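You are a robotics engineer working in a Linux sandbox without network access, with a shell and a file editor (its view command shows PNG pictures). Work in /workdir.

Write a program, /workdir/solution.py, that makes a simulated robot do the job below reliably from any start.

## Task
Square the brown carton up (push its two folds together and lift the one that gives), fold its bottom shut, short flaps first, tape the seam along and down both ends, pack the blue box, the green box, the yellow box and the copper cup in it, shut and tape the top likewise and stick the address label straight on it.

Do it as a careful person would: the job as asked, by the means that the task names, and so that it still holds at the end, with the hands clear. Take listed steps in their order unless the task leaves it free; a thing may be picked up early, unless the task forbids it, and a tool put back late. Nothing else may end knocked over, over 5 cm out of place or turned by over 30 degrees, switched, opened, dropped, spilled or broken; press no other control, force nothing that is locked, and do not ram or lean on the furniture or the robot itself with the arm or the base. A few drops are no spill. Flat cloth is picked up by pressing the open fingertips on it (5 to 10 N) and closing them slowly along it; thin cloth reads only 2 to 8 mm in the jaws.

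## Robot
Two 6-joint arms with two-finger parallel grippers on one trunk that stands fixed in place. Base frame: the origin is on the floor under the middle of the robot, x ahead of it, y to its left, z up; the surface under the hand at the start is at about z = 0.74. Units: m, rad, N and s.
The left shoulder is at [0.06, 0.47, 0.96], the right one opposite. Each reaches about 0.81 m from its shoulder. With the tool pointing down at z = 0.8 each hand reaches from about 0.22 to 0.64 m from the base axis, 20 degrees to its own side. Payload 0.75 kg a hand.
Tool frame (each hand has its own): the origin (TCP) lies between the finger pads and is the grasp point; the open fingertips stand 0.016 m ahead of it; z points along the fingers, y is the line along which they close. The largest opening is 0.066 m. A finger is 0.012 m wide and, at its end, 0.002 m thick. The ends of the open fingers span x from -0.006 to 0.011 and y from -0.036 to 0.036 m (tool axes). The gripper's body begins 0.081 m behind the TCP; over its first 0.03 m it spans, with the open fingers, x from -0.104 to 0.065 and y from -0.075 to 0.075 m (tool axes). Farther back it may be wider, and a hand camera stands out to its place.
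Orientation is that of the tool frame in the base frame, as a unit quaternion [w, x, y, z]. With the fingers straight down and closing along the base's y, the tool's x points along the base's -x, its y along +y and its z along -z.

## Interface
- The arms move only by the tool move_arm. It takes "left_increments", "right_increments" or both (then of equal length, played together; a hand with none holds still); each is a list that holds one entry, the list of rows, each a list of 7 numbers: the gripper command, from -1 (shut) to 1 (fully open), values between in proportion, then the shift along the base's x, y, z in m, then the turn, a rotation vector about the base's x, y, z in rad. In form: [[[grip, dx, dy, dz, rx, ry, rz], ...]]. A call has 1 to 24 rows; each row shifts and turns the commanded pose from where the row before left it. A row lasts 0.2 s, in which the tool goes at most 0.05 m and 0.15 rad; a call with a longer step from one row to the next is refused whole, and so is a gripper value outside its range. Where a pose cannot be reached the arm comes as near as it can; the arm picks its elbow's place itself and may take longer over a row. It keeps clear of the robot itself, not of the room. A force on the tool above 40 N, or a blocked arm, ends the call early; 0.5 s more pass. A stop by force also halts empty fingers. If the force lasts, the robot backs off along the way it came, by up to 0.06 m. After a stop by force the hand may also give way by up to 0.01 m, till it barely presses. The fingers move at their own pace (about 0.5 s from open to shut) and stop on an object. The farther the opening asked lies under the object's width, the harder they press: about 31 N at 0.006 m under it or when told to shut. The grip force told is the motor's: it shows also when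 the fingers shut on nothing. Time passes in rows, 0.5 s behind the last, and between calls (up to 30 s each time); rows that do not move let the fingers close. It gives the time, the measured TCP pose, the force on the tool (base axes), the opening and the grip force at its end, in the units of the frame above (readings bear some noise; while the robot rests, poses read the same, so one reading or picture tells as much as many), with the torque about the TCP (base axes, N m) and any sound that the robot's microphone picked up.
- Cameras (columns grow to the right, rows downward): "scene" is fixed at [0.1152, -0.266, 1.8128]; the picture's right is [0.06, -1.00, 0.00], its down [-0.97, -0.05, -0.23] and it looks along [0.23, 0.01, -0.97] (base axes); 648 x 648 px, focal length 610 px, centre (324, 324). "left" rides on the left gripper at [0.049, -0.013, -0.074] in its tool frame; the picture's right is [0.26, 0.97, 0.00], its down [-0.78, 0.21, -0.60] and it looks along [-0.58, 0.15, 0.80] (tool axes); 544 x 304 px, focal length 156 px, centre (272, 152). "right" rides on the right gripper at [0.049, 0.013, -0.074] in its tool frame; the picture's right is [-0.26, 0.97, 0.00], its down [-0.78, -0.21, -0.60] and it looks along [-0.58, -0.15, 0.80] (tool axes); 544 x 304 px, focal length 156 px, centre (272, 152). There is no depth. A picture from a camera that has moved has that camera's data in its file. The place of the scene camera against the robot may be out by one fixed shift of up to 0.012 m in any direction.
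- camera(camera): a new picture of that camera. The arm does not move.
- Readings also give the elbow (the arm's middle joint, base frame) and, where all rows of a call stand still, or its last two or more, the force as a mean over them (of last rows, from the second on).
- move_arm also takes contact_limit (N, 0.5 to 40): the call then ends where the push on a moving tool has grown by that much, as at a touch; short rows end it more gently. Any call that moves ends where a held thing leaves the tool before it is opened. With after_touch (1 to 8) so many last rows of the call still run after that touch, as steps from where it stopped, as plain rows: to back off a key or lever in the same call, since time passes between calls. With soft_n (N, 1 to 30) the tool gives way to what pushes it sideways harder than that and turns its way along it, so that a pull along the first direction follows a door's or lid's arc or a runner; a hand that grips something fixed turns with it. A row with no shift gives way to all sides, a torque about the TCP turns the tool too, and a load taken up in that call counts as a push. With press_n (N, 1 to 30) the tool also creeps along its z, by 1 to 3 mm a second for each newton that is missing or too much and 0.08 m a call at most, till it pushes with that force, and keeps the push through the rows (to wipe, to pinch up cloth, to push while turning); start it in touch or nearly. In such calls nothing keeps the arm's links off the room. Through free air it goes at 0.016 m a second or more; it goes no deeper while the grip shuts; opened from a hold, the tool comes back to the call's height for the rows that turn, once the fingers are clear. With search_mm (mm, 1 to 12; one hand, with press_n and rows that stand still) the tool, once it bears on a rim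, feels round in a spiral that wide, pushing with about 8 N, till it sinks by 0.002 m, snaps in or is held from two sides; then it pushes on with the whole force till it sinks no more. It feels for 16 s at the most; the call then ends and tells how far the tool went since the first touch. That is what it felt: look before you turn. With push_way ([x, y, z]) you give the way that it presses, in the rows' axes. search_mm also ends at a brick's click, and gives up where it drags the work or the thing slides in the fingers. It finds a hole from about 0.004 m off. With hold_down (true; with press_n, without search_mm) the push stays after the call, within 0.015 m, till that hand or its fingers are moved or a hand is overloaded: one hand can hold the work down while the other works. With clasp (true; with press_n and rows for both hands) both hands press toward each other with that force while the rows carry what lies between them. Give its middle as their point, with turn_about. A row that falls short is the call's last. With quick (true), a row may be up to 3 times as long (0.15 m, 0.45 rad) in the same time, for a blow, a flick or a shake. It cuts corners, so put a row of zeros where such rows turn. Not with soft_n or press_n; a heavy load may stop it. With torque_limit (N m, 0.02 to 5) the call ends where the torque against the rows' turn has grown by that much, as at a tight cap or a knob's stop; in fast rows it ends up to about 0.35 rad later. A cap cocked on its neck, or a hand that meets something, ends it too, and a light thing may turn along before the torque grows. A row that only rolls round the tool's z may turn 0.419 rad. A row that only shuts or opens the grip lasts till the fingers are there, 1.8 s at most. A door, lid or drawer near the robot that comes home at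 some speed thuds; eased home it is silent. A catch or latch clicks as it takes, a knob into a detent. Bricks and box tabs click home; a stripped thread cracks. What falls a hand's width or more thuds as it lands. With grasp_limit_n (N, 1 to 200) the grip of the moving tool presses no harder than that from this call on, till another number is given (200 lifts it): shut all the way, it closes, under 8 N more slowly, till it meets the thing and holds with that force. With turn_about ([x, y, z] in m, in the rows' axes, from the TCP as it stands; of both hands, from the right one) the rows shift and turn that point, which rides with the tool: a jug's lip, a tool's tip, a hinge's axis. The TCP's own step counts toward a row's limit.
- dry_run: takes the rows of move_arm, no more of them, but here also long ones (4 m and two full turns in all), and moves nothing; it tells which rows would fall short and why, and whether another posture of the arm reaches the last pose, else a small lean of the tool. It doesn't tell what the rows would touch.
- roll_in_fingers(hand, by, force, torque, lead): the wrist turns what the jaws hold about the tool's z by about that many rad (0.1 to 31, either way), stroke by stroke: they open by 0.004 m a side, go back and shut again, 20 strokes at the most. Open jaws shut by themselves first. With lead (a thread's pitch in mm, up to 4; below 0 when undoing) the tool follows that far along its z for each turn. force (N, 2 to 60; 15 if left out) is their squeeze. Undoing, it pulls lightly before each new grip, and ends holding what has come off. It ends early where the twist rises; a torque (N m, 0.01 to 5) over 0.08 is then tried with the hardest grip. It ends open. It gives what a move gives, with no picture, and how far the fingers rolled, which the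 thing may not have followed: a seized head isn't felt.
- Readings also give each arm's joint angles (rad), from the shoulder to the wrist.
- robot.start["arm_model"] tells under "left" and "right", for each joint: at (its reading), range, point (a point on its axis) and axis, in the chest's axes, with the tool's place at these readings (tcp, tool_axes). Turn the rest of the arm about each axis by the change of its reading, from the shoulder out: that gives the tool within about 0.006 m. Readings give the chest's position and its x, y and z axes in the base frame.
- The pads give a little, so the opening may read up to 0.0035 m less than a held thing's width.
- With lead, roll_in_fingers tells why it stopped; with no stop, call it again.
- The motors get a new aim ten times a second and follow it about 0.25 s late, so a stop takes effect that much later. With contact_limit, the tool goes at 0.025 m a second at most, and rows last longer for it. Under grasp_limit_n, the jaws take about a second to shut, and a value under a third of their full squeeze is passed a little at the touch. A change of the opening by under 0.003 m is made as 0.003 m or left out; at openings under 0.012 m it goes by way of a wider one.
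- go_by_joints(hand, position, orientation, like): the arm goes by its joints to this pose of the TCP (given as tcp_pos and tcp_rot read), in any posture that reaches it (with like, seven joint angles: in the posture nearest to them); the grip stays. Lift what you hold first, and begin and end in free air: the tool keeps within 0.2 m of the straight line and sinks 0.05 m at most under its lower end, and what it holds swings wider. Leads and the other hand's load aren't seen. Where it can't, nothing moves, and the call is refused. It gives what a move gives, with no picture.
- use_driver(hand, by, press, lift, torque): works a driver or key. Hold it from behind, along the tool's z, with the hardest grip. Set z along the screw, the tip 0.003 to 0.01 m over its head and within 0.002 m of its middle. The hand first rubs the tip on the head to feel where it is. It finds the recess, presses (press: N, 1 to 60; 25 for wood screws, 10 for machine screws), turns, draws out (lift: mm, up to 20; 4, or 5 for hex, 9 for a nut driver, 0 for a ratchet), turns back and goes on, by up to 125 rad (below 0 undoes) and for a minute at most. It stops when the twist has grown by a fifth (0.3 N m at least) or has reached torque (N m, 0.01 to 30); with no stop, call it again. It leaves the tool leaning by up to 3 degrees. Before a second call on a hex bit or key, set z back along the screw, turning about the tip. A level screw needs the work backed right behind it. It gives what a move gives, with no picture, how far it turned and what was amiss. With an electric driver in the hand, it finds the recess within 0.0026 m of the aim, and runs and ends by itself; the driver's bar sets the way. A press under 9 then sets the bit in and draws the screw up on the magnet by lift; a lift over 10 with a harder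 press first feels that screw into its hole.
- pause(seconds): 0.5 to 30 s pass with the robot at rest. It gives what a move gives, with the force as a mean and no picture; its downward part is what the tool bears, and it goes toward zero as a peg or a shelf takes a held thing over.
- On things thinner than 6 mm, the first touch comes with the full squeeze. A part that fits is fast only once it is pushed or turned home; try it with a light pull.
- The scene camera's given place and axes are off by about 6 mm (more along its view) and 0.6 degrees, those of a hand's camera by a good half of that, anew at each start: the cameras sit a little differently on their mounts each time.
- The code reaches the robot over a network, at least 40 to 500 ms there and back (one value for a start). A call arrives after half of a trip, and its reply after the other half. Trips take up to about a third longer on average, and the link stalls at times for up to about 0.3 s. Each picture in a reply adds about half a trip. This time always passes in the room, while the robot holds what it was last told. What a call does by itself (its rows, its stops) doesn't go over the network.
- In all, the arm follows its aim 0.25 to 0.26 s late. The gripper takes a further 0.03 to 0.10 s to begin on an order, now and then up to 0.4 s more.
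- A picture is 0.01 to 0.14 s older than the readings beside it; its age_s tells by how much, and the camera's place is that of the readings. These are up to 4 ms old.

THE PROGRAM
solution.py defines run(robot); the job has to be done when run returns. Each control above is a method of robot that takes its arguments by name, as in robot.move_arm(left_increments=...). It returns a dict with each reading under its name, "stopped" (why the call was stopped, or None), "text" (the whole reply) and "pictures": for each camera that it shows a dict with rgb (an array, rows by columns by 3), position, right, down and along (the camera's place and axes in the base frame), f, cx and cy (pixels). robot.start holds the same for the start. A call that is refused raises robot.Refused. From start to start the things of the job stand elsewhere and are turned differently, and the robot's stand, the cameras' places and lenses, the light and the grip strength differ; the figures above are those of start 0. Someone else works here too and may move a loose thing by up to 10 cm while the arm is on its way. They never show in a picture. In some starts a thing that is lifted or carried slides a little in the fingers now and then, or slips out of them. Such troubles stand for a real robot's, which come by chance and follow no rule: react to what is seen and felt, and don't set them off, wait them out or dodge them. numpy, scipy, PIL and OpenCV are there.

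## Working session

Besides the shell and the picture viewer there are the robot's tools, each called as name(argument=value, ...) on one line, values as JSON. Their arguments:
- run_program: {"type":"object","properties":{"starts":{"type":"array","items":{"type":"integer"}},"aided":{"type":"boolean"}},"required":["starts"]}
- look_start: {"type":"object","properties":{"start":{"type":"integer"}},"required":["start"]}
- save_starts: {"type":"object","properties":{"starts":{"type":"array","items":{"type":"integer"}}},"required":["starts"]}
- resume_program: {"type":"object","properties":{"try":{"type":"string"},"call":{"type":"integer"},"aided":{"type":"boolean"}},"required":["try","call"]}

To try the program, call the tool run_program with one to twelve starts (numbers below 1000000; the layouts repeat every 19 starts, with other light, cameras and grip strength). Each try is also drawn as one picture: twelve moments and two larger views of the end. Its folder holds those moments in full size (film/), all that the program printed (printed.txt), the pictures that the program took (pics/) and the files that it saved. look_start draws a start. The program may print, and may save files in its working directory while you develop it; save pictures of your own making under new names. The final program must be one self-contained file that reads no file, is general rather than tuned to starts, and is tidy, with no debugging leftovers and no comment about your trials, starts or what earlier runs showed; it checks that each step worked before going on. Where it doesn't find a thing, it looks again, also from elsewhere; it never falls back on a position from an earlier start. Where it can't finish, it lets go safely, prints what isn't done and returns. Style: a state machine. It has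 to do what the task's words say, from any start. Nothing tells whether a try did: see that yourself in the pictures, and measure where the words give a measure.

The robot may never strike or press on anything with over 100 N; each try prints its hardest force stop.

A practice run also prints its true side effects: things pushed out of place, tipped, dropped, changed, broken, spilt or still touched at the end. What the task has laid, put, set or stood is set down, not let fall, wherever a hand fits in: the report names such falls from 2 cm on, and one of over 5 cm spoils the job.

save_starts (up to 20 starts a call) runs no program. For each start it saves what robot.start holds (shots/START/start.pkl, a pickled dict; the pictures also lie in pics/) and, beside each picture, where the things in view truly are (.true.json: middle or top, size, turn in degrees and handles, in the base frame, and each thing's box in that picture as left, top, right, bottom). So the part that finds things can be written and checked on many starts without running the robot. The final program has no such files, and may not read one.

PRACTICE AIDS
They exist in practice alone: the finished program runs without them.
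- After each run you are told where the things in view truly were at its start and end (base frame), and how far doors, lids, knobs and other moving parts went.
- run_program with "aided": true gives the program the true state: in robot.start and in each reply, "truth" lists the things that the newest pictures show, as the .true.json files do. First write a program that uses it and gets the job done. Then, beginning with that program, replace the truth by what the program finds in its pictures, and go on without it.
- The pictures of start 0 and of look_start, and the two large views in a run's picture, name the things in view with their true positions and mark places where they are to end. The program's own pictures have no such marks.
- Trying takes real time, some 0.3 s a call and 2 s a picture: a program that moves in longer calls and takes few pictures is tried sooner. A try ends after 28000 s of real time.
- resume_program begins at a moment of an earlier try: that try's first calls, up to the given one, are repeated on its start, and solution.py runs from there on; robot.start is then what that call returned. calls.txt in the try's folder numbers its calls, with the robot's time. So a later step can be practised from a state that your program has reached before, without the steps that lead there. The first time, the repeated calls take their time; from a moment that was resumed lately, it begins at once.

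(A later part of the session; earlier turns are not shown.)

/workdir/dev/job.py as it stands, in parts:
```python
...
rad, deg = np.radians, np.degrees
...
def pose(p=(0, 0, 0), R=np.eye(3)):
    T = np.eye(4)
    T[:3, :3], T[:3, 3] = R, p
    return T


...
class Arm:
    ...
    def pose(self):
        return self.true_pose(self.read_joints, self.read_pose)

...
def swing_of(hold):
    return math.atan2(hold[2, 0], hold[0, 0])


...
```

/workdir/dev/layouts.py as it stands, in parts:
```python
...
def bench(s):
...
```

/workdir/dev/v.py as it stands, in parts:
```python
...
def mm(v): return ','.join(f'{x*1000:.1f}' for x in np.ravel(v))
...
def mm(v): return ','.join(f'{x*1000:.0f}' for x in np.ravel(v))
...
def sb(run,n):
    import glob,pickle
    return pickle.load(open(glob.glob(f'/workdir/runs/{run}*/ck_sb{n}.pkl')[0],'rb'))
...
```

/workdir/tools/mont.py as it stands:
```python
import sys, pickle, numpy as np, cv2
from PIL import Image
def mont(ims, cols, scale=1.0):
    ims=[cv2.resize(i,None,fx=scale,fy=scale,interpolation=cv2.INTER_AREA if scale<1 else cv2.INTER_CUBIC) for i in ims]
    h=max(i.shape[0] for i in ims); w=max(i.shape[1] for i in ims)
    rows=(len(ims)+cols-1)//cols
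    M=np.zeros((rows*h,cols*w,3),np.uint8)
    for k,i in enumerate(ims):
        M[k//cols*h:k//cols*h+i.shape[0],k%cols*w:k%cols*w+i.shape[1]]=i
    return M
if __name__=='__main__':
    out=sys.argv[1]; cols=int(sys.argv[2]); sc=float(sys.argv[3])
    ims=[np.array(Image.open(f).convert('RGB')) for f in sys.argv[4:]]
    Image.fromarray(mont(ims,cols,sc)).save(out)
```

```bash
cd /workdir; cat src/58_squaring.py; sed -n 1,140p src/65_taping.py
```

```text
# ---------------------------------------------------------------- squaring

# Angles of the walls: they gape enough for a finger; a flap can be pinched; the fold has been cracked;
# the tube can be stood up; the fence must go; pressed, they push the front wall out from under them; they stay square after.
GAPING, OPEN, CRACKED, RAISED, FENCE_UNTIL, LEANING, OVERBENT = 11, 35, 54, 84, 85, 115, 135
LIFT_ANGLES = (2, 6, 10, 14, 18, 24, 32, 42, 54, 66, 76, 85, 95, 105, 115, 125, 135)
FENCE_GAP, CRACKING_FORCE = 0.005, 13
# Half the length and width of the flat carton, and how far from its middle it bears on the table.
FLAT_HALF, GYRATION = ((INNER_LENGTH + INNER_WIDTH) / 2, HALF_HEIGHT + FLAP), 0.13
Squaring = namedtuple("Squaring", "place frame overbent fence lifter")


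def table_frame(carton):
    """For the carton on its front wall: the frame on the table under the left fold, with x towards the right fold."""
    return planar(*apply(carton.T, X * -INNER_LENGTH / 2)[:2], bearing(carton.T[:3, 0]))


def angles_between(low, high):
    return [angle for angle in LIFT_ANGLES if low < angle <= high]


def lifter_pose(frame, angle, flip, overdrive=0.0, astride=True):
    """The open right hand at the right fold, at an angle (degrees) of the walls. It is either astride the fold,
    with one finger beside the wall and the other just over the top, or has a fingertip in the crease."""
    tilt, below = (22, 0.015) if astride else (15, 0.0005)
    R = leaning(-X, rad(tilt)) @ turn(Z * flip * math.pi / 2)
    fold = vec(INNER_LENGTH + INNER_WIDTH * math.cos(rad(angle)), 0, CARD + INNER_WIDTH * math.sin(rad(angle)))
    outwards = np.interp(angle, (2, 90), (0, CARD)) - below * math.tan(rad(min(tilt, 90 - angle)))
    tip = fold + vec(outwards - overdrive, 0, -below)
    return frame @ tips_at(tip + R[:, 1] * np.sign(R[2, 1]) * FULL_OPENING / 2, R)


def plan_fence(arm, carton, frame, solids):
    """How the shut left hand stands on the table as a stop for the left fold: first with the edge of its fingertips
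    as high as the crease, so that a push opens the fold, then leaning back out of the wall's way."""
    paths, costs, along = [], [], frame[:3, 0]
    risen = Solids(carton.as_if(angle=rad(FENCE_UNTIL)).boxes())
    for skew, tilt in itertools.product(rad([0, -15, 15, -30, 30, -45, 45]), rad([40, 45, 52, 58])):
        first, last = (frame @ tips_at(X * -FENCE_GAP + Z * 0.01 * math.sin(lean) - R @ X * -0.0055, R)
                       for lean in (tilt if deg(carton.angle) > GAPING else rad(20), tilt) for R in [leaning(heading(skew), lean)])
        if arm.hand_gap(last, risen, 0) > 0.008:
            paths.append([moved(first, Z * 0.05), first, last, moved(last, Z * 0.012 - along * 0.029),
                          moved(last, Z * 0.06 - last[:3, 2] * 0.015 - along * 0.05)])
            costs.append(0.4 * abs(skew) + 0.3 * tilt)
    return arm.choose(paths, np.array(costs), solids, 0)


def plan_lifter(arm, carton, frame, overbent, solids):
    start, paths = deg(carton.angle), []
    for flip in (1, -1):
        behind = lifter_pose(frame, start, flip, -0.01, start > GAPING)
        paths.append([moved(behind, Z * 0.06), behind] + [lifter_pose(frame, angle, flip) for angle in angles_between(max(start, GAPING), overbent)])
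    return arm.choose(paths, 0, solids, FULL_OPENING)


def plan_squaring(body, carton, solids, least, overbent):
    """How the hands raise the walls; None if no plan scores the least."""
    rising = [box for angle in (14, 24, 42, 76, 100, overbent) if rad(angle) > carton.angle for box in carton.as_if(angle=rad(angle)).boxes()]
    if solids.gap(rising) < 0.009 + 0.02 * least:
        return None
    for aside in (0, -0.035):
        frame = table_frame(carton) @ pose(Y * aside)
        lifter = plan_lifter(body.right, carton, frame, overbent, solids)
        fence = lifter and lifter.score > least + 0.25 and plan_fence(body.left, carton, frame, solids)
        if fence and fence.score > least - 3 * abs(aside):
            return Squaring(carton.T, frame, overbent, fence, lifter)
    return None


def squaring_place(bench, solids):
    """The plan for the nearest pose of the carton in which it can be squared with ease, or else at all; or None.
    It is turned only if need be. Where room is short, the hand leads the walls only till they lean."""
    body, carton, now = bench.body, bench.carton, bearing(bench.carton.T[:3, 0])
    places = [resting(x, y, yaw, ON_FRONT) for x, y, yaw in itertools.product(
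        np.arange(max(0.325, bench.near_edge + 0.09), 0.5, 0.015), np.arange(-0.29, 0.02, 0.01), [now, *rad(range(-100, -64, 7))])]
    places.sort(key=lambda T: np.linalg.norm(flat(T[:3, 3] - carton.T[:3, 3])) + 0.3 * (abs(turn_between(carton.T, T)) > 0.01))
    places = [T for T in places if solids.gap(carton.as_if(T).boxes()) > 0.004]
    for least, margin, overbent in ((0.15, 0.01, OVERBENT), (0.05, 0.005, OVERBENT), (0.05, 0.005, LEANING),
                                    (-0.1, 0.003, LEANING), (-0.1, 0.003, LEANING - 10), (-0.2, 0, LEANING - 15)):
        def plan_at(T):
            return plan_squaring(body, carton.as_if(T, carton.angle if deg(carton.angle) > OPEN else FLAT), solids, least, overbent)

        plan = plan_squaring(body, carton, solids, least - 0.1, overbent) or next((
            plan_at(T) for T in places if all(plan_at(moved(T, Y * off)) for off in (0, margin, -margin))
            and clear_path(carton, slide_path(carton, T), solids) > margin / 3), None)
        if plan:
            return plan
    return None


def squaring_room(bench, plan):
    """The boxes that the carton, on its way and when it rises, and the left arm take up."""
    carton = bench.carton
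    return ([box for T in slide_path(carton, plan.place) for box in carton.as_if(T).boxes()]
            + carton.as_if(plan.place, rad(plan.overbent)).boxes()
            + [box for q in plan.fence.joints[1:3] for box in bench.body.left.boxes(q)])


def swing_round(bench, spin):
    """Turn the flat carton by a push against its rim near a corner; pressed from above it would only follow straight.
    It turns about a point beyond its middle. False if there is no room for that."""
    body, carton, solids = bench.body, bench.carton, bench.solids(bench.carton)
    middle, best = table_frame(carton) @ pose(X * FLAT_HALF[0]), None
    for side, (spot, inwards) in itertools.product((1, -1), ((vec(0.14, -FLAT_HALF[1], 0), Y), (vec(-FLAT_HALF[0], -0.08, 0), X))):
        mirror = side * vec(np.sign(spin), 1, 1)
        spot, inwards = apply(middle, spot * mirror), middle[:3, :3] @ (inwards * mirror)
        lever = np.cross(spot - middle[:3, 3], inwards)[2]
        pivot = middle[:3, 3] + np.cross(Z, inwards) * GYRATION ** 2 / lever
        arc = np.array([swung(np.eye(4), pivot, Z * angle) for angle in np.linspace(0, spin, 2 + int(abs(spin) / 0.07))])
        if clear_path(carton, arc @ carton.T, solids) < 0.006:
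            continue
        touches = [tips_at(spot - inwards * 0.005 + Z * (0.003 + 0.006 * math.sin(tilt)), leaning(turn(Z * skew) @ -inwards, tilt) @ turn(Z * flip))
                   for skew, tilt, flip in itertools.product(rad([0, -45, 45, -80, 80]), rad([5, 20, 35]), (0, math.pi))]
        paths = [[moved(T, Z * 0.06 - inwards * 0.012), moved(T, -inwards * 0.012), *arc @ T, moved(arc[-1] @ T, Z * 0.06 - inwards * 0.015)]
                 for T in touches]
        for arm in body.arms:
            choice = arm.choose(paths, 0.02 / abs(lever), solids, 0)
            if choice and (best is None or choice.score > best[1].score):
                best = arm, choice, arc[-1] @ carton.T
    if best:
        arm, choice, goal = best
        bench.park(body.other(arm))
        body.reach(arm, choice, 0, bench.solids())
        bench.confirm(carton)
        for T in choice.poses[1:]:
            body.go({arm: T}, pace=0.01, fix=2, within=0.002)
        carton.T = goal
    return bool(best)


def shift_carton(bench, goal):
    """Take a step towards having the carton, which lies on its front wall, at the goal; False if the hands cannot."""
    body, carton = bench.body, bench.carton
    if deg(carton.angle) <= OPEN:
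        spin = turn_between(carton.T, goal)
        return abs(spin) > 0.03 and swing_round(bench, np.clip(spin, -0.35, 0.35)) or slide(bench, body.right, carton, goal)
    for arm in body.right, body.left:
        plan = plan_pinch(arm, carton, goal, bench.solids(carton))
        if plan:
            pinch_and_lead(bench, arm, plan[0], goal)
            return True
    return False


def find_crease(body, frame, angle, flip):
    """Push a fingertip into the crease of the right fold. Tells how much lower than reckoned that had to be."""
    arm, along = body.right, frame[:3, 0]
    for lower in (0, 0.0025, 0.005):
        poses = [moved(lifter_pose(frame, angle, flip, overdrive, False), -Z * lower) for overdrive in (-0.013, -0.006, 0.002)]
        for T in poses:
            body.go({arm: T}, pace=0.003, fix=2, within=0.0007, loose=along)
        body.press(arm, -along, CRACKING_FORCE, wait=6)
        if (poses[-1] - arm.pose)[:3, 3] @ along < 0.018:
            return lower
        body.go({arm: moved(poses[0], Z * 0.008)}, pace=0.008, fix=2, within=0.002)
    raise Setback("the fingertip slides over the fold")


def crack_open(bench, frame, flip, fence):
    """Push the folds together with a fingertip in the crease, lift it and let it sink back; the tube then gapes.
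    Any higher, the crease would close on the fingertip."""
    body, arm, start, along = bench.body, bench.body.right, deg(bench.carton.angle), frame[:3, 0]
    frame = moved(frame, -Z * find_crease(body, frame, start, flip))
    for angle in np.repeat(angles_between(start, 14), 2):
        body.press(arm, -along, CRACKING_FORCE, [lifter_pose(frame, angle, flip, 0, False)], wait=0)
    given_way = (lifter_pose(frame, 14, flip, 0, False) - arm.aim)[:3, 3] @ along
    for angle in angles_between(14, CRACKED):
        overdrive = given_way - np.interp(angle, (14, 24, 42), (0, 0.005, 0.018))
        body.go({arm: lifter_pose(frame, angle, flip, overdrive, False)}, pace=0.008, fix=1, within=0.002, loose=along)
    body.go({body.left: moved(fence.poses[2], Z * -0.005)}, spin=0.06)
    for angle, overdrive in (42, 0), (30, -0.003), (20, -0.008), (18, -0.025):
        body.go({arm: lifter_pose(frame, angle, flip, overdrive, False)}, pace=0.01, fix=1, within=0.003)
    bench.carton.angle = rad(16)
    bench.glance()
    if deg(bench.carton.angle) < GAPING:
        raise Setback("the folds do not give")


def raise_walls(bench, plan):
    """Push the folds together, lift the right one and bend the walls past square for a while."""
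    body, carton = bench.body, bench.carton
    left, right = body.arms
    _, frame, overbent, fence, lifter = plan
    along, flip, overbent = frame[:3, 0], (1, -1)[lifter.index], max(overbent, LEANING)
    body.reach(left, fence, 0, bench.solids())
    body.go({left: moved(fence.poses[1], Z * 0.004)}, pace=0.01, fix=2)
    body.go({left: moved(fence.poses[1], Z * -0.003)}, pace=0.003, fix=1, loose=Z)
    body.reach(right, lifter, FULL_OPENING, bench.solids())
    bench.confirm(carton)
    body.go({right: moved(lifter.poses[1], Z * 0.004)}, pace=0.01, fix=2)
    frame, carton.T = moved(frame, -along * FENCE_GAP), moved(carton.T, -along * FENCE_GAP)
    if deg(carton.angle) <= GAPING:
        crack_open(bench, frame, flip, fence)
    start = deg(carton.angle)
    body.go({right: lifter_pose(frame, start, flip, -0.012)}, pace=0.01, fix=2, within=0.002)
    for angle in [start] + angles_between(start, FENCE_UNTIL):
        # The hand sinks till its upper finger is on the top, which keeps the carton from tipping over the fence.
        overdrive, sunk = (np.interp(angle, (24, 50), span) for span in ((0.01, 0.004), (0, 0.009)))
        body.go({right: lifter_pose(frame, angle, flip, overdrive) @ pose(Z * sunk)}, pace=0.008, fix=1, within=0.002, loose=along)
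    carton.angle = rad(FENCE_UNTIL)
    body.press(right, -Z, 14, wait=10, hold_down=True)
    body.go({left: list(fence.poses[3:])}, pace=0.01)
    bench.park(left)
    body.press(right, -Z, 12, wait=4, hold_down=True)
    if right.tip[2] < apply(lifter_pose(frame, FENCE_UNTIL, flip), FINGERTIP)[2] - 0.019:
        raise Setback("the carton has slipped from under the hand")
    highest, arc = right.tip[2], [lifter_pose(frame, angle, flip, 0.004) for angle in angles_between(FENCE_UNTIL, overbent)]
    body.press(right, -Z, 10, arc, wait=1, pace=0.004, hold_down=True)
    if overbent == LEANING:
        for _ in range(2):
            body.press(right, -Z, 14, wait=12, hold_down=True)
        overbent = 90 + deg(math.acos(min(1 - (highest - right.tip[2]) / INNER_WIDTH, 1)))
        frame = moved(frame, along * INNER_WIDTH * (math.cos(rad(LEANING)) - math.cos(rad(overbent))))
    body.call("pause", seconds=20)
    for angle in angles_between(FENCE_UNTIL - 1, overbent - 5)[::-1]:
        body.go({right: lifter_pose(frame, angle, flip, -0.004)}, pace=0.012, fix=1, within=0.003)
    body.go({right: [moved(right.aim, along * 0.02 + Z * height) for height in (0.006, 0.065)]}, fix=1, within=0.005)
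# ---------------------------------------------------------------- taping

GUN_GRIP = pose((-0.092, HANDLE[1], 0.006), axes(-Z, x=X))
GUN_PIVOT = vec(0.003, 0, 0.013)
GUN_NOSE = vec(0.1535, 0, -0.029)
GUN_OPENING, BRACE_OPENING = 0.05, 0.03
# The gun swings nose down between the fingers, by this much when it is right for taping.
GUN_SWING = rad(46)
GUN_BALLS = np.array([(x, HANDLE[1], 0, 0.016) for x in (-0.14, -0.11, -0.08, -0.05)]
                     + [(*ROLL + heading(angle) * 0.026, 0.034) for angle in rad(range(0, 360, 45))]
                     + [(0.11, -0.03, 0, 0.03)] + [(*ROLLER + Z * z, 0.015) for z in (-0.015, 0.015)])
# Places of the roller: along the seam, over it, and how far the gun leans the way it goes.
WALL_LEAN, END_LEAN, TAB = -25, 72, 0.04
ON_WALL, ON_TOP = HALF_LENGTH + 0.012, CARD / 2 + 0.012
UP_THE_WALL = [(ON_WALL + 0.015, 0.05, -10), (ON_WALL, -TAB - 0.008, WALL_LEAN), (ON_WALL, -0.004, WALL_LEAN)]
ONTO_THE_TOP = (ON_WALL + 0.006, 0.035, -22)
ALONG_THE_TOP = [(along, ON_TOP, -5) for along in np.linspace(0.106, -0.094, 8)]
OVER_THE_END = [(-0.11, 0.035, 20), (-ON_WALL - 0.01, 0.028, END_LEAN), (-ON_WALL - 0.01, 0.012, END_LEAN)]
ONTO_THE_WALL = [(-ON_WALL, height, END_LEAN) for height in (0, -0.007, -0.014)]
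DOWN_THE_WALL = (-ON_WALL, -TAB - 0.015, END_LEAN - 7)
CUT_OFF = [(-ON_WALL - 0.025, -0.035, 45), (-ON_WALL - 0.045, 0.055, 20), (-0.1, 0.08, 0)]
# The roller's push; how far it may stray from its aim; its aims beside the seam, should the tape not take.
ROLLING, OFF_SEAM, ASIDES = 8, 0.008, (0.009, -0.009, 0)


def gun_in_hand(swing):
    return swung(np.linalg.inv(GUN_GRIP), GUN_PIVOT, -Y * swing)


ANY_HOLD = [gun_in_hand(swing) for swing in rad(range(30, 111, 10))]


def gun_balls(hold):
    return np.column_stack([apply(hold, GUN_BALLS[:, :3]), GUN_BALLS[:, 3]])


def roller_pose(frame, hold, along, height, lean):
    """The tool pose that has the roller at a place in the seam's frame."""
    R = turn(-Y * rad(lean)) @ axes(-Y, x=-Z)
    return frame @ pose(vec(along, 0, height) - R @ ROLLER, R) @ np.linalg.inv(hold)


def plan_gun(arm, gun, solids):
    """How the hand takes the gun by its handle and raises it, its nose on the table till it hangs."""
    paths, costs = [], []
    for skew, share, lean in itertools.product(rad([0, 5, -5, 10, -10, 15, -15]), (0, 0.2, 0.4, 0.7), rad([0, 8, 16])):
        T, path = swung(gun.T, apply(gun.T, GUN_GRIP[:3, 3]), Z * skew), []
        for rise in rad([0, 5, 15, 30, 44]):
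            tool = swung(T @ GUN_GRIP, apply(T, GUN_NOSE), T[:3, 1] * rise)
            path.append(swung(tool, tool[:3, 3], T[:3, 1] * (max(lean - rise / 2, 0) - rise * (1 + share))))
        paths.append([moved(path[0], Z * 0.07), *path, moved(path[-1], Z * 0.13 - T[:3, 0] * 0.02)])
        costs.append(2 * abs(skew) + 0.3 * share + 0.5 * lean)
    return arm.choose(paths, np.array(costs), solids, GUN_OPENING, ways=(False,))


def plan_taping(body, carton, solids, lenient=False):
    """The way of the gun, and how the left hand braces the carton from the side while the gun passes."""
    frame, hold, paths, costs = carton.seam_frame, gun_in_hand(GUN_SWING), [], []
    path = [roller_pose(frame, hold, *place) for place in (
        *UP_THE_WALL, ONTO_THE_TOP, *ALONG_THE_TOP, *OVER_THE_END, ONTO_THE_WALL[0], (-ON_WALL, -TAB, END_LEAN), *CUT_OFF)]
    taping = body.right.choose([path], 0, solids, 2 * HANDLE_HALF[1], ways=(False,), load=gun_balls(hold))
    if taping is None and not lenient:
        return {body.right: None}
    passing = Solids(box for q in body.right.inverse(np.array(path[8:]), False)[0] for box in body.right.boxes(q, gun_balls(hold)))
    for along, skew, tilt in itertools.product((-0.06, -0.035, -0.01), rad([-45, -55, -65]), rad([55, 68])):
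        down = frame @ tips_at(vec(along, 0.06, 0.006), leaning(heading(skew), tilt))
        paths.append([moved(down, Z * 0.04), down])
        costs.append(0.2 * (tilt - rad(55)) + 2 * abs(along + 0.035))
    return {body.right: taping, body.left: body.left.choose(paths, np.array(costs), solids + passing.boxes, BRACE_OPENING)}


def swing_of(hold):
    return math.atan2(hold[2, 0], hold[0, 0])


def holds_gun(arm):
    return -0.005 < arm.width - 2 * HANDLE_HALF[1] < 0.01


def gun_knob(gun, arm):
    return pose_knob(gun, "T", arm.pose, (0.008, 0.002, 0.008, 0.05, 0.15, 0.05))


def watch_gun(bench, guesses=(), view=None):
    """How the gun sits in the right hand, as its camera shows."""
    arm, gun, fits = bench.body.right, Gun(), []
    if not holds_gun(arm):
        raise Setback("the tape gun is not between the fingers")
    view = view or bench.look(arm)
    for guess in list(guesses) or [bench.gun.hold]:
        gun.T = arm.pose @ guess
        adjust([view], [gun], [gun_knob(gun, arm)], reaches=(16, 8, 4, 3))
        fits.append((view.agreement(gun, [])[0], np.linalg.inv(arm.pose) @ gun.T))
    share, hold = max(fits, key=lambda fit: fit[0])
    if share < 0.4:
        raise Setback("the tape gun is not seen in the hand")
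    bench.gun.hold, arm.load = hold, gun_balls(hold)
    return hold


def take_gun(bench):
    body, arm, gun = bench.body, bench.body.right, bench.gun
    for looked in (False, True):
        choice = plan_gun(arm, gun, bench.solids(gun))
        if choice is None:
            raise Setback("the tape gun is out of reach")
        body.reach(arm, choice, GUN_OPENING, bench.solids())
        if not looked and not bench.locate(gun, bench.look(arm)):
            raise Setback("the tape gun is not where it was")
    body.go({arm: moved(choice.poses[1], Z * 0.035)}, fix=2, within=0.002)
    body.go({arm: choice.poses[1]}, pace=0.012, fix=2, within=0.002)
    body.grip(arm, 0)
    if not holds_gun(arm):
        raise Setback("the tape gun is not between the fingers")
    gun.home, gun.T, arm.load = gun.T if gun.home is None else gun.home, None, gun_balls(gun_in_hand(rad(75)))
    body.go({arm: list(choice.poses[2:])}, pace=0.015)
    watch_gun(bench, ANY_HOLD)


def set_swing(bench):
    """Turn the gun between the fingers to the angle for taping: the hand tilts while the carton's near wall holds the nose back."""
    body, arm = bench.body, bench.body.right

    def beside_wall(swing, gap, height):
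        hold = swung(bench.gun.hold, GUN_PIVOT, Y * (swing_of(bench.gun.hold) - swing))
        return roller_pose(bench.carton.seam_frame @ pose(Y * (GUN_NOSE[2] - HALF_WIDTH - gap)), hold, 0.06, height, 0)

    body.travel(arm, arm.inverse(beside_wall(rad(70), 0.04, 0.04), False)[0], bench.solids(), gently=True)
    swing = swing_of(watch_gun(bench, ANY_HOLD))
    bench.glance()
    body.go({arm: [beside_wall(swing, 0.03, 0.03), beside_wall(swing, 0.015, -0.025)]}, pace=0.01, spin=0.05, fix=1, within=0.003)
    wanted = GUN_SWING
    for _ in range(3):
        body.go({arm: beside_wall(wanted, 0, -0.025)}, pace=0.006, spin=0.04, fix=1, within=0.003)
        swing = swing_of(watch_gun(bench, ANY_HOLD))
        if swing < GUN_SWING + rad(3):
            break
        wanted -= min(swing - GUN_SWING, rad(6))
    body.go({arm: [beside_wall(swing, 0.02, -0.02), beside_wall(swing, 0.025, 0.05)]}, pace=0.01, spin=0.05)
```

```bash
cd /workdir; sed -n 140,319p src/65_taping.py; grep -v "seen C" runs/168_start128/log.txt | cut -c1-170 | sed -n '/fetch_gun/,$p' | head -50
```

```text
def lay_gun(bench):
    """Lay the gun back where it was."""
    body, arm, gun = bench.body, bench.body.right, Gun()
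    gun.T = bench.gun.home
    choice = plan_gun(arm, gun, bench.solids())
    if choice is None:
        raise Setback("the tape gun's place is out of reach")
    body.travel(arm, choice.joints[-1], bench.solids(), gently=True)
    for _ in range(4):
        nose = (arm.pose @ watch_gun(bench, ANY_HOLD))[:3, 0]
        steep = math.atan2(-nose[2], nose @ gun.T[:3, 0])
        if steep < rad(78):
            break
        body.go({arm: swung(arm.aim, arm.tip, gun.T[:3, 1] * (rad(72) - steep))}, spin=0.04)
    for T in choice.poses[-2:0:-1]:
        body.move({arm: T}, pace=0.012, fix=1, within=0.004)
    bench.gun.T, arm.load = gun.T, NO_LOAD
    body.grip(arm, GUN_OPENING)
    body.go({arm: choice.poses[0]}, fix=1, within=0.005)


def tape_shows(view, carton, line):
    """For the points of a line in the seam's frame, whether the stronger colour of the tape is seen there."""
    points = line + np.array([-0.055, -0.008, 0.008, 0.055])[:, None, None] * Y
    colour = sample(view.hsv[..., 1], view.project(apply(carton.seam_frame, points)))
    return colour[1:3].mean(0) > np.median(colour[[0, 3]]) + 0.06


def seam_is_taped(view, carton):
    return carton.shut and tape_shows(view, carton, np.linspace((-0.104, 0, 0), (0.104, 0, 0), 27)).mean() > 0.9


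def tab_length(bench, arm):
    """How far the tape reaches down the end wall that is on the side of this arm."""
    frame, end = bench.carton.seam_frame, X * arm.sign
    view = bench.peek(arm, apply(frame, end * HALF_LENGTH - Z * 0.03), frame[:3, :3] @ end)
    bench.park(arm)
    depths = np.arange(0.008, 0.06, 0.002)
    shows = tape_shows(view, bench.carton, end * HALF_LENGTH - depths[:, None] * Z)
    return depths[0] + 0.002 * np.count_nonzero(np.cumsum(~shows) < 3)


class Strip:
    """One strip of tape, up one end wall, along the seam and down the other, laid while the left hand holds the flaps.
    The tape sticks where the roller presses on the seam, which is heard as a rip; between two such places it may span 5 cm."""

    def __init__(self, bench):
        self.bench, self.body, self.arm = bench, bench.body, bench.body.right
        self.frame = self.stray = self.height = None
        self.asides, self.aside = itertools.cycle(ASIDES), 0.0
        self.twist, self.misses = rad(9), 0

    def look(self):
        """Find the carton and the gun anew, in the same views: both give way under the roller's push."""
        bench, arm, gun = self.bench, self.arm, Gun()
        views = [bench.look(), bench.look(self.body.left), bench.look(arm)]
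        gun.T = arm.pose @ watch_gun(bench, view=views[-1])
        knobs = [pose_knob(view, "error", pose(), [0.002] * 3 + [0.01] * 3) for view in views[1:]]
        adjust(views, [gun, bench.carton], knobs + [gun_knob(gun, arm), table_knob(bench.carton), *bench.carton_knobs()], reaches=(10, 6, 4, 3))
        self.frame, bench.gun.hold = bench.carton.seam_frame, np.linalg.inv(arm.pose) @ gun.T
        _, self.stray, self.height = apply(np.linalg.inv(self.frame) @ gun.T, ROLLER) - Y * self.aside

    def at(self, place, shift=np.zeros(3)):
        return moved(roller_pose(self.frame @ pose(Y * self.aside), self.bench.gun.hold, *place), shift)

    def rips(self):
        heard, self.body.heard = self.body.heard, []
        if "snap" in heard:
            raise Setback("the tape has parted")
        return heard.count("rip")

    def try_aside(self):
        self.aside, self.misses = next(self.asides), self.misses + 1
        if self.misses > 2 * len(ASIDES):
            raise Setback("the tape does not take")

    def press(self, way, goals, wait):
        if not self.body.press(self.arm, way, ROLLING, goals, wait=wait, hold_down=True):
            raise Setback("the tape gun met something")

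    def lift(self, way):
        self.body.go({self.arm: moved(self.arm.aim, -way * 0.018)}, pace=0.006, fix=1, within=0.005)
        self.look()

    def land(self, way, place):
        """Set the roller down. If it jumps off the seam as it lands, the next attempt allows for that."""
        shift = -way * 0.008
        for attempts_left in (2, 1, 0):
            self.body.go({self.arm: self.at(place, shift)}, pace=0.005, spin=0.05, fix=2, within=0.002)
            self.press(way, [], 8)
            self.look()
            if abs(self.stray) < OFF_SEAM or not attempts_left or "snap" in self.body.heard:
                return
            shift = shift - self.frame[:3, 1] * np.clip(self.stray, -0.012, 0.012)
            self.lift(way)

    def roll(self, places):
        """Roll on along the top. Where the tape has not run for two stretches, go back and aim a little aside."""
        here = stuck = 0
        while here + 1 < len(places):
            if here - stuck > 1:
                self.try_aside()
                here, self.stray = stuck, np.inf
            if abs(self.stray) > OFF_SEAM:
                self.lift(-Z)
                self.land(-Z, places[here])
            here += 1
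            self.press(-Z, [self.at(places[here])], 2)
            self.look()
            stuck = here if self.rips() else stuck

    def twist_on(self, place):
        """The gun is too springy sideways to be pushed on the wall by a shift; the hand twists it on. True at a rip."""
        T = self.at(place)
        for twist in np.arange(self.twist, self.twist + rad(10), rad(1.5)):
            self.body.go({self.arm: swung(T, T[:3, 3], self.frame[:3, 1] * min(twist, rad(20)))}, pace=0.004, spin=0.03)
            self.body.call("pause", seconds=0.5)
            if self.rips():
                self.twist = twist + rad(1.5)
                return True
        return False

    def up_the_wall(self):
        body, arm = self.body, self.arm
        self.look()
        body.travel(arm, arm.inverse(self.at(UP_THE_WALL[0]), False)[0], self.bench.solids(), gently=True)
        self.look()
        body.heard, touching = [], False
        for place in UP_THE_WALL[1:]:
            while not (touching and self.twist_on(place)):
                if touching:
                    self.try_aside()
                body.go({arm: self.at(place, self.frame[:3, 0] * 0.012)}, pace=0.008, spin=0.05, fix=1, within=0.003)
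                self.look()
                body.go({arm: self.at(place, self.frame[:3, 0] * 0.006)}, pace=0.005, fix=2, within=0.002)
                touching = True
        body.go({arm: self.at(ONTO_THE_TOP)}, pace=0.004, spin=0.04, fix=1, within=0.004)

    def along_the_top(self):
        body, left = self.body, self.body.left
        self.look()
        self.land(-Z, ALONG_THE_TOP[0])
        self.roll(ALONG_THE_TOP[:4])
        brace = plan_taping(body, self.bench.carton, self.bench.solids(self.bench.carton), lenient=True)[left]
        if brace is None:
            raise Setback("the left hand cannot brace the carton")
        body.go({left: moved(left.aim, Z * 0.05)}, pace=0.01)
        left.opening = BRACE_OPENING
        body.go({left: brace.poses[0]}, fix=1, within=0.003)
        body.go({left: brace.poses[1]}, pace=0.01, fix=2, within=0.002)
        body.press(left, -Z, HOLDING_DOWN, wait=10, hold_down=True)
        self.look()
        self.roll(ALONG_THE_TOP[3:])

    def down_the_wall(self):
        """Pressed on the wall, the roller runs down by itself; if it does not, it has caught on the edge and is set on lower."""
        body, arm, way = self.body, self.arm, self.frame[:3, 0]
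        body.go({arm: moved(arm.aim, Z * 0.035)}, pace=0.008)
        body.go({arm: [self.at(place) for place in OVER_THE_END[:2]]}, pace=0.006, spin=0.05, fix=1, within=0.003)
        self.look()
        body.go({arm: self.at(OVER_THE_END[2])}, pace=0.006, fix=2, within=0.002)
        self.rips()
        for place in ONTO_THE_WALL:
            self.land(way, place)
            if "snap" in body.heard:
                return
            if self.height < -0.006:
                break
            self.lift(way)
        self.press(way, [self.at(DOWN_THE_WALL)], 2)

    def cut(self):
        """Draw the gun away till the tape parts on its blade."""
        body, arm = self.body, self.arm
        body.go({arm: [self.at(place) for place in CUT_OFF]}, pace=0.006, spin=0.05)
        if "snap" not in body.heard:
            body.move({arm: moved(arm.aim, Z * 0.06)}, pace=0.008)
        body.go({body.left: moved(body.left.aim, Z * 0.05)}, pace=0.01)
410 fetch_gun
426 tape
   look 442 56,-137,60 ln-0 tl0 sw47 true y -134 (c -1,2,1) aside 0
   look 446 147,3,49 ln-8 tl1 sw47 true y 4 (c -5,2,1) aside 0
   look 451 134,-0,-48 ln-26 tl-0 sw46 true y 2 (c -3,1,1) aside 0
    457 ['heard: rip']
   look 476 140,8,-8 ln-24 tl0 sw47 true y 7 (c -3,-0,1) aside 9
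    487 ['heard: snap']
  SETBACK 488 the tape has parted ['tape', 'up_the_wall', 'twist_on', 'rips']
  ! 491 move_arm  ['right hand out of reach, approached as far as the arm can: row 3 (row 3: the arm is stretched; short by 0.005 m and 0.0 rad)']
  ! 496 move_arm  ['right hand out of reach, approached as far as the arm can: row 1 (row 1: the arm is stretched; short by 0.006 m and 0.0 rad)']
  ! 497 move_arm  ['right hand out of reach, approached as far as the arm can: row 1 (row 1: the arm is stretched; short by 0.012 m and 0.0 rad)']
497 return_gun
  SETBACK 504 the tape gun is not seen in the hand ['return_gun', 'lay_gun', 'watch_gun']
509 return_gun
  SETBACK 511 the tape gun is not seen in the hand ['return_gun', 'lay_gun', 'watch_gun']
515 return_gun
  SETBACK 517 the tape gun is not seen in the hand ['return_gun', 'lay_gun', 'watch_gun']
522 return_gun
  SETBACK 524 the tape gun is not seen in the hand ['return_gun', 'lay_gun', 'watch_gun']
525 END return_gun cart(6,-11;0) labe(3,-0;0) blue(5,-2;1) gree(5,-1;-1) yell(2,0;0) copp(3,-0;-16) leaf(8,-3;-1)
526  address(541,169,815)y-101t0 blue(311,184,756)y179t0 copper(438,188,761)y-155t0 green(403,60,754)y-164t0 yellow(338,278,752)y0t0
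real 704 s
```

```bash
cd /workdir; cat src/30_body.py
```

```text
# ---------------------------------------------------------------- motion

# An arm that pushes harder than this is not corrected any further that way.
HARD_PUSH = 24


class Setback(Exception):
    """A step did not go as planned; the state machine looks again and retries."""


class Body:
    """Moves the two arms and corrects for their sag by the readings."""

    def __init__(self, robot):
        self.robot = robot
        self.left, self.right = Arm("left"), Arm("right")
        self.arms = (self.left, self.right)
        self.heard = []
        self.note(robot.start)
        self.rebase(*self.arms)

    def note(self, reply):
        for arm in self.arms:
            if arm.side + "_tcp_pos" not in reply:
                continue
            w, x, y, z = reply[arm.side + "_tcp_rot"]
            arm.read_pose = pose(reply[arm.side + "_tcp_pos"], Rotation.from_quat([x, y, z, w]).as_matrix())
            arm.read_joints = np.delete(np.array(reply[arm.side + "_joint angles"], float), 2)
            arm.width = reply[arm.side + "_grip_width"]
            arm.force = np.array(reply[arm.side + "_wrist_force"])
            arm.moment = np.array(reply[arm.side + "_moment"])
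        for line in reply.get("text", "").splitlines():
            if line.startswith("heard"):
                self.heard += re.findall(r"\w+", line)[1:]

    def call(self, control, **arguments):
        try:
            reply = getattr(self.robot, control)(**arguments)
        except self.robot.Refused as refusal:
            raise Setback(f"the robot refused: {refusal}") from refusal
        self.note(reply)
        return reply

    def other(self, arm):
        return self.right if arm is self.left else self.left

    @staticmethod
    def rebase(*arms):
        """Take the measured pose as the one that was asked for."""
        for arm in arms:
            arm.told, arm.aim, arm.lead = arm.read_pose, arm.pose, np.zeros(6)

    @staticmethod
    def row(arm, shift=np.zeros(3), spin=np.zeros(3)):
        return [float(value) for value in (2 * arm.opening / FULL_OPENING - 1, *shift, *spin)]

    def play(self, tracks, **options):
        """Lead the arms through equally many poses each. False if the robot ended it early."""
        rows = {}
        for arm, poses in tracks.items():
            told = arm.as_read(poses)
            told[:, :3, 3] += arm.lead[:3]
            told[:, :3, :3] = turn(arm.lead[3:]) @ told[:, :3, :3]
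            before = np.concatenate([[arm.told], told[:-1]])
            rows[arm] = np.hstack([told[:, :3, 3] - before[:, :3, 3],
                                   turn_of(told[:, :3, :3] @ np.swapaxes(before[:, :3, :3], 1, 2))])
            arm.told, arm.aim = told[-1], poses[-1]
        parts = np.ceil(np.max([np.maximum(np.linalg.norm(r[:, :3], axis=1) / 0.048, np.linalg.norm(r[:, 3:], axis=1) / 0.145)
                                for r in rows.values()], 0) + 1e-9).astype(int)
        rows = {arm: np.repeat(r / parts[:, None], parts, 0) for arm, r in rows.items()}
        for first in range(0, parts.sum(), 24):
            reply = self.call("move_arm", **options, **{
                arm.side + "_increments": [[self.row(arm, r[:3], r[3:]) for r in all_rows[first:first + 24]]]
                for arm, all_rows in rows.items()})
            if reply["stopped"] or "out of reach" in reply["text"]:
                self.rebase(*tracks)
                return False
        return True

    def move(self, goals, pace=0.02, spin=0.1, fix=0, within=0.001, loose=None, **options):
        """Move arms together through their waypoints, then correct them up to fix times, but not along loose."""
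        paths = {arm: [arm.aim] + (list(goal) if isinstance(goal, list) else [goal]) for arm, goal in goals.items()}
        legs = range(len(next(iter(paths.values()))) - 1)
        counts = [max(steps(path[i], path[i + 1], pace, spin) for path in paths.values()) for i in legs]
        tracks = {arm: np.concatenate([between(path[i], path[i + 1], counts[i]) for i in legs])
                  for arm, path in paths.items()}
        if not self.play(tracks, **options):
            return False
        for _ in range(fix):
            off = []
            for arm in goals:
                shift, angle = arm.aim[:3, 3] - arm.pose[:3, 3], turn_of(arm.aim[:3, :3] @ arm.pose[:3, :3].T)
                if loose is not None:
                    shift -= loose * (shift @ loose)
                if np.linalg.norm(arm.force) > HARD_PUSH:
                    shift -= unit(arm.force) * min(shift @ unit(arm.force), 0)
                if np.linalg.norm(shift) > within or np.linalg.norm(angle) > 0.02:
                    arm.lead = arm.lead + np.r_[shift, angle * (np.linalg.norm(angle) > 0.012)]
                    arm.lead[:3] *= min(1, 0.045 / np.linalg.norm(arm.lead[:3]).clip(1e-9))
                    off.append(arm)
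            if off and not self.play({arm: arm.aim[None] for arm in off}):
                return False
        return True

    def go(self, goals, **options):
        """A move that has to run to its end."""
        if not self.move(goals, **options):
            raise Setback("a move was stopped")

    def shift(self, shifts, **options):
        return self.move({arm: moved(arm.aim, shift) for arm, shift in shifts.items()}, **options)

    def grip(self, arm, opening, **options):
        arm.opening = opening
        self.play({arm: np.tile(arm.aim, (3, 1, 1))}, **options)

    def press(self, arm, way, force, goals=(), wait=4, pace=0.003, **options):
        """Push along way with a steady force, for wait rows at rest and then on, across way, through the goals."""
        goals = [moved(goal, way * ((arm.aim - goal)[:3, 3] @ way)) for goal in goals]
        poses = np.concatenate([np.tile(arm.aim, (wait, 1, 1)), densify([arm.aim, *goals], pace, 0.04)[1:]])
        done = self.play({arm: poses}, press_n=force, push_way=[float(value) for value in way], **options)
        self.rebase(arm)
        return done

    def clasp(self, goals, force, within):
        """Lead what both hands hold between them. The robot keeps up the squeeze; each call makes good what the last has missed."""
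        axis = unit((goals[self.left] - goals[self.right])[:3, 3])
        for attempt in range(7):
            self.rebase(*self.arms)
            nearer = sum(arm.sign * (arm.aim - goal)[:3, 3] @ axis for arm, goal in goals.items()) / 2
            if nearer > 0.009:
                raise Setback("there is nothing between the hands")
            aims = {arm: moved(goal, arm.sign * nearer * axis) for arm, goal in goals.items()}
            miss = max(np.linalg.norm((aims[arm] - arm.aim)[:3, 3]) for arm in goals)
            if attempt and (miss < within or max(np.linalg.norm(np.cross(arm.force, axis)) for arm in goals) > HARD_PUSH):
                break
            self.go(aims, pace=0.003, spin=0.025, press_n=force, clasp=True)
        if miss > 0.012:
            raise Setback("the hands are held back")

    def back_off(self, arm):
        """Draw the hand up and out of whatever it has met."""
        self.rebase(arm)
        self.shift({arm: Z * 0.02 - arm.aim[:3, 2] * 0.005}, pace=0.01)
        self.shift({arm: Z * 0.06 - flat(arm.aim[:3, 2]) * 0.02}, fix=1, within=0.005)

    def reach(self, arm, choice, opening, solids):
        """Go through free air to the first pose of a chosen path."""
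        self.grip(arm, opening)
        self.travel(arm, choice.joints[0], solids)
        self.go({arm: choice.poses[0]}, fix=1, within=0.003)

    def travel(self, arm, goal, solids, gently=False):
        """Go through free air to the joint angles goal. Gently, the wrist has to stay bent the same way."""
        route = arm.route(goal, solids + self.other(arm).boxes())
        if route is None:
            raise Setback(f"no free way for the {arm.side} arm")
        arm.route_failed = True
        for a, b in zip([arm.joints] + route, route):
            if not gently:
                tool = arm.forward(np.linspace(a, b, 9))[:, :3, 3]
                bow = np.linalg.norm(tool - np.linspace(tool[0], tool[-1], 9), axis=1).max()
                went = [self.go_by_joints(arm, q) for q in np.linspace(a, b, 2 + int(math.sqrt(bow / 0.02)))[1:]]
                if went[-1]:
                    continue
                a = arm.joints
            if a[4] * b[4] < 0:
                raise Setback(f"the {arm.side} arm cannot bend its wrist over")
            self.go({arm: list(arm.forward(np.linspace(a, b, 2 + int(np.abs(b - a).max() / 0.07))[1:]))}, pace=0.03)
        arm.route_failed = False

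    def go_by_joints(self, arm, q):
        """False if the robot refuses."""
        read = q - arm.offsets
        T = arm.reading(read)
        try:
            reply = self.call("go_by_joints", hand=arm.side, position=T[:3, 3].tolist(),
                              orientation=np.roll(Rotation.from_matrix(T[:3, :3]).as_quat(), 1).tolist(),
                              like=np.insert(read, 2, 0).tolist())
        except Setback:
            return False
        arm.told, arm.aim, arm.lead = T, arm.forward(q), np.zeros(6)
        if reply["stopped"]:
            self.rebase(arm)
            raise Setback(f"the {arm.side} arm was stopped on its way")
        return True
```

```bash
cd /workdir; tools/py tools/mont.py /tmp/x.png 2 1 runs/168_start128/p_sv504.png runs/168_start128/p_sv511.png; cat > /tmp/a.py <<'E'
from v import *
for n in (488,504,511):
    j,n,truth,views=sb('168_start128',n); a=j.body.right
    t=truth.get('red tape gun'); print(n,'tool',mm(a.pose[:3,3]),'z',a.pose[:3,2],'x',a.pose[:3,0],'w',mm([a.width]),'gun',t and (mm(t['centre']),t.get('yaw'),t.get('tilt')), 'swing',deg(swing_of(j.bench.gun.hold)))
E
tools/py /tmp/a.py; sed -n 455,492p runs/168_start128/calls.txt | cut -c1-130
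```

```text
488 tool 556,-360,1145 z [ 0.09  0.83 -0.54] x [-0.82 -0.25 -0.52] w 22 gun ('510,-323,1054', 138.0, 91) swing 46.75573024762586
504 tool 400,-505,1064 z [ 0.24  0.06 -0.97] x [0.95 0.2  0.25] w 22 gun ('410,-483,958', 28.0, 87) swing 46.75573024762586
511 tool 406,-509,1062 z [ 0.27  0.06 -0.96] x [0.94 0.19 0.28] w 22 gun ('421,-485,957', 21.0, 85) swing 46.75573024762586
455 658.1 s move_arm
456 659.3 s pause
457 660.1 s move_arm
458 661.3 s pause
459 664.1 s move_arm
460 665.3 s pause
461 666.1 s move_arm
462 667.3 s pause
463 668.1 s move_arm
464 669.2 s pause
465 670.1 s move_arm
466 671.2 s pause
467 672.1 s move_arm
468 673.2 s pause
469 674.1 s move_arm
470 675.2 s pause
471 676.1 s move_arm
472 677.2 s pause
473 679.3 s move_arm
474 679.4 s camera
475 679.6 s camera
476 679.9 s camera
477 681.9 s move_arm
478 682.8 s move_arm
479 684.8 s move_arm
480 686.0 s pause
481 686.8 s move_arm
482 688.0 s pause
483 688.8 s move_arm
484 690.0 s pause
485 690.8 s move_arm
486 692.0 s pause
487 692.8 s move_arm
488 694.0 s pause
489 694.3 s camera
490 696.0 s move_arm
491 697.2 s move_arm
492 698.6 s move_arm
```

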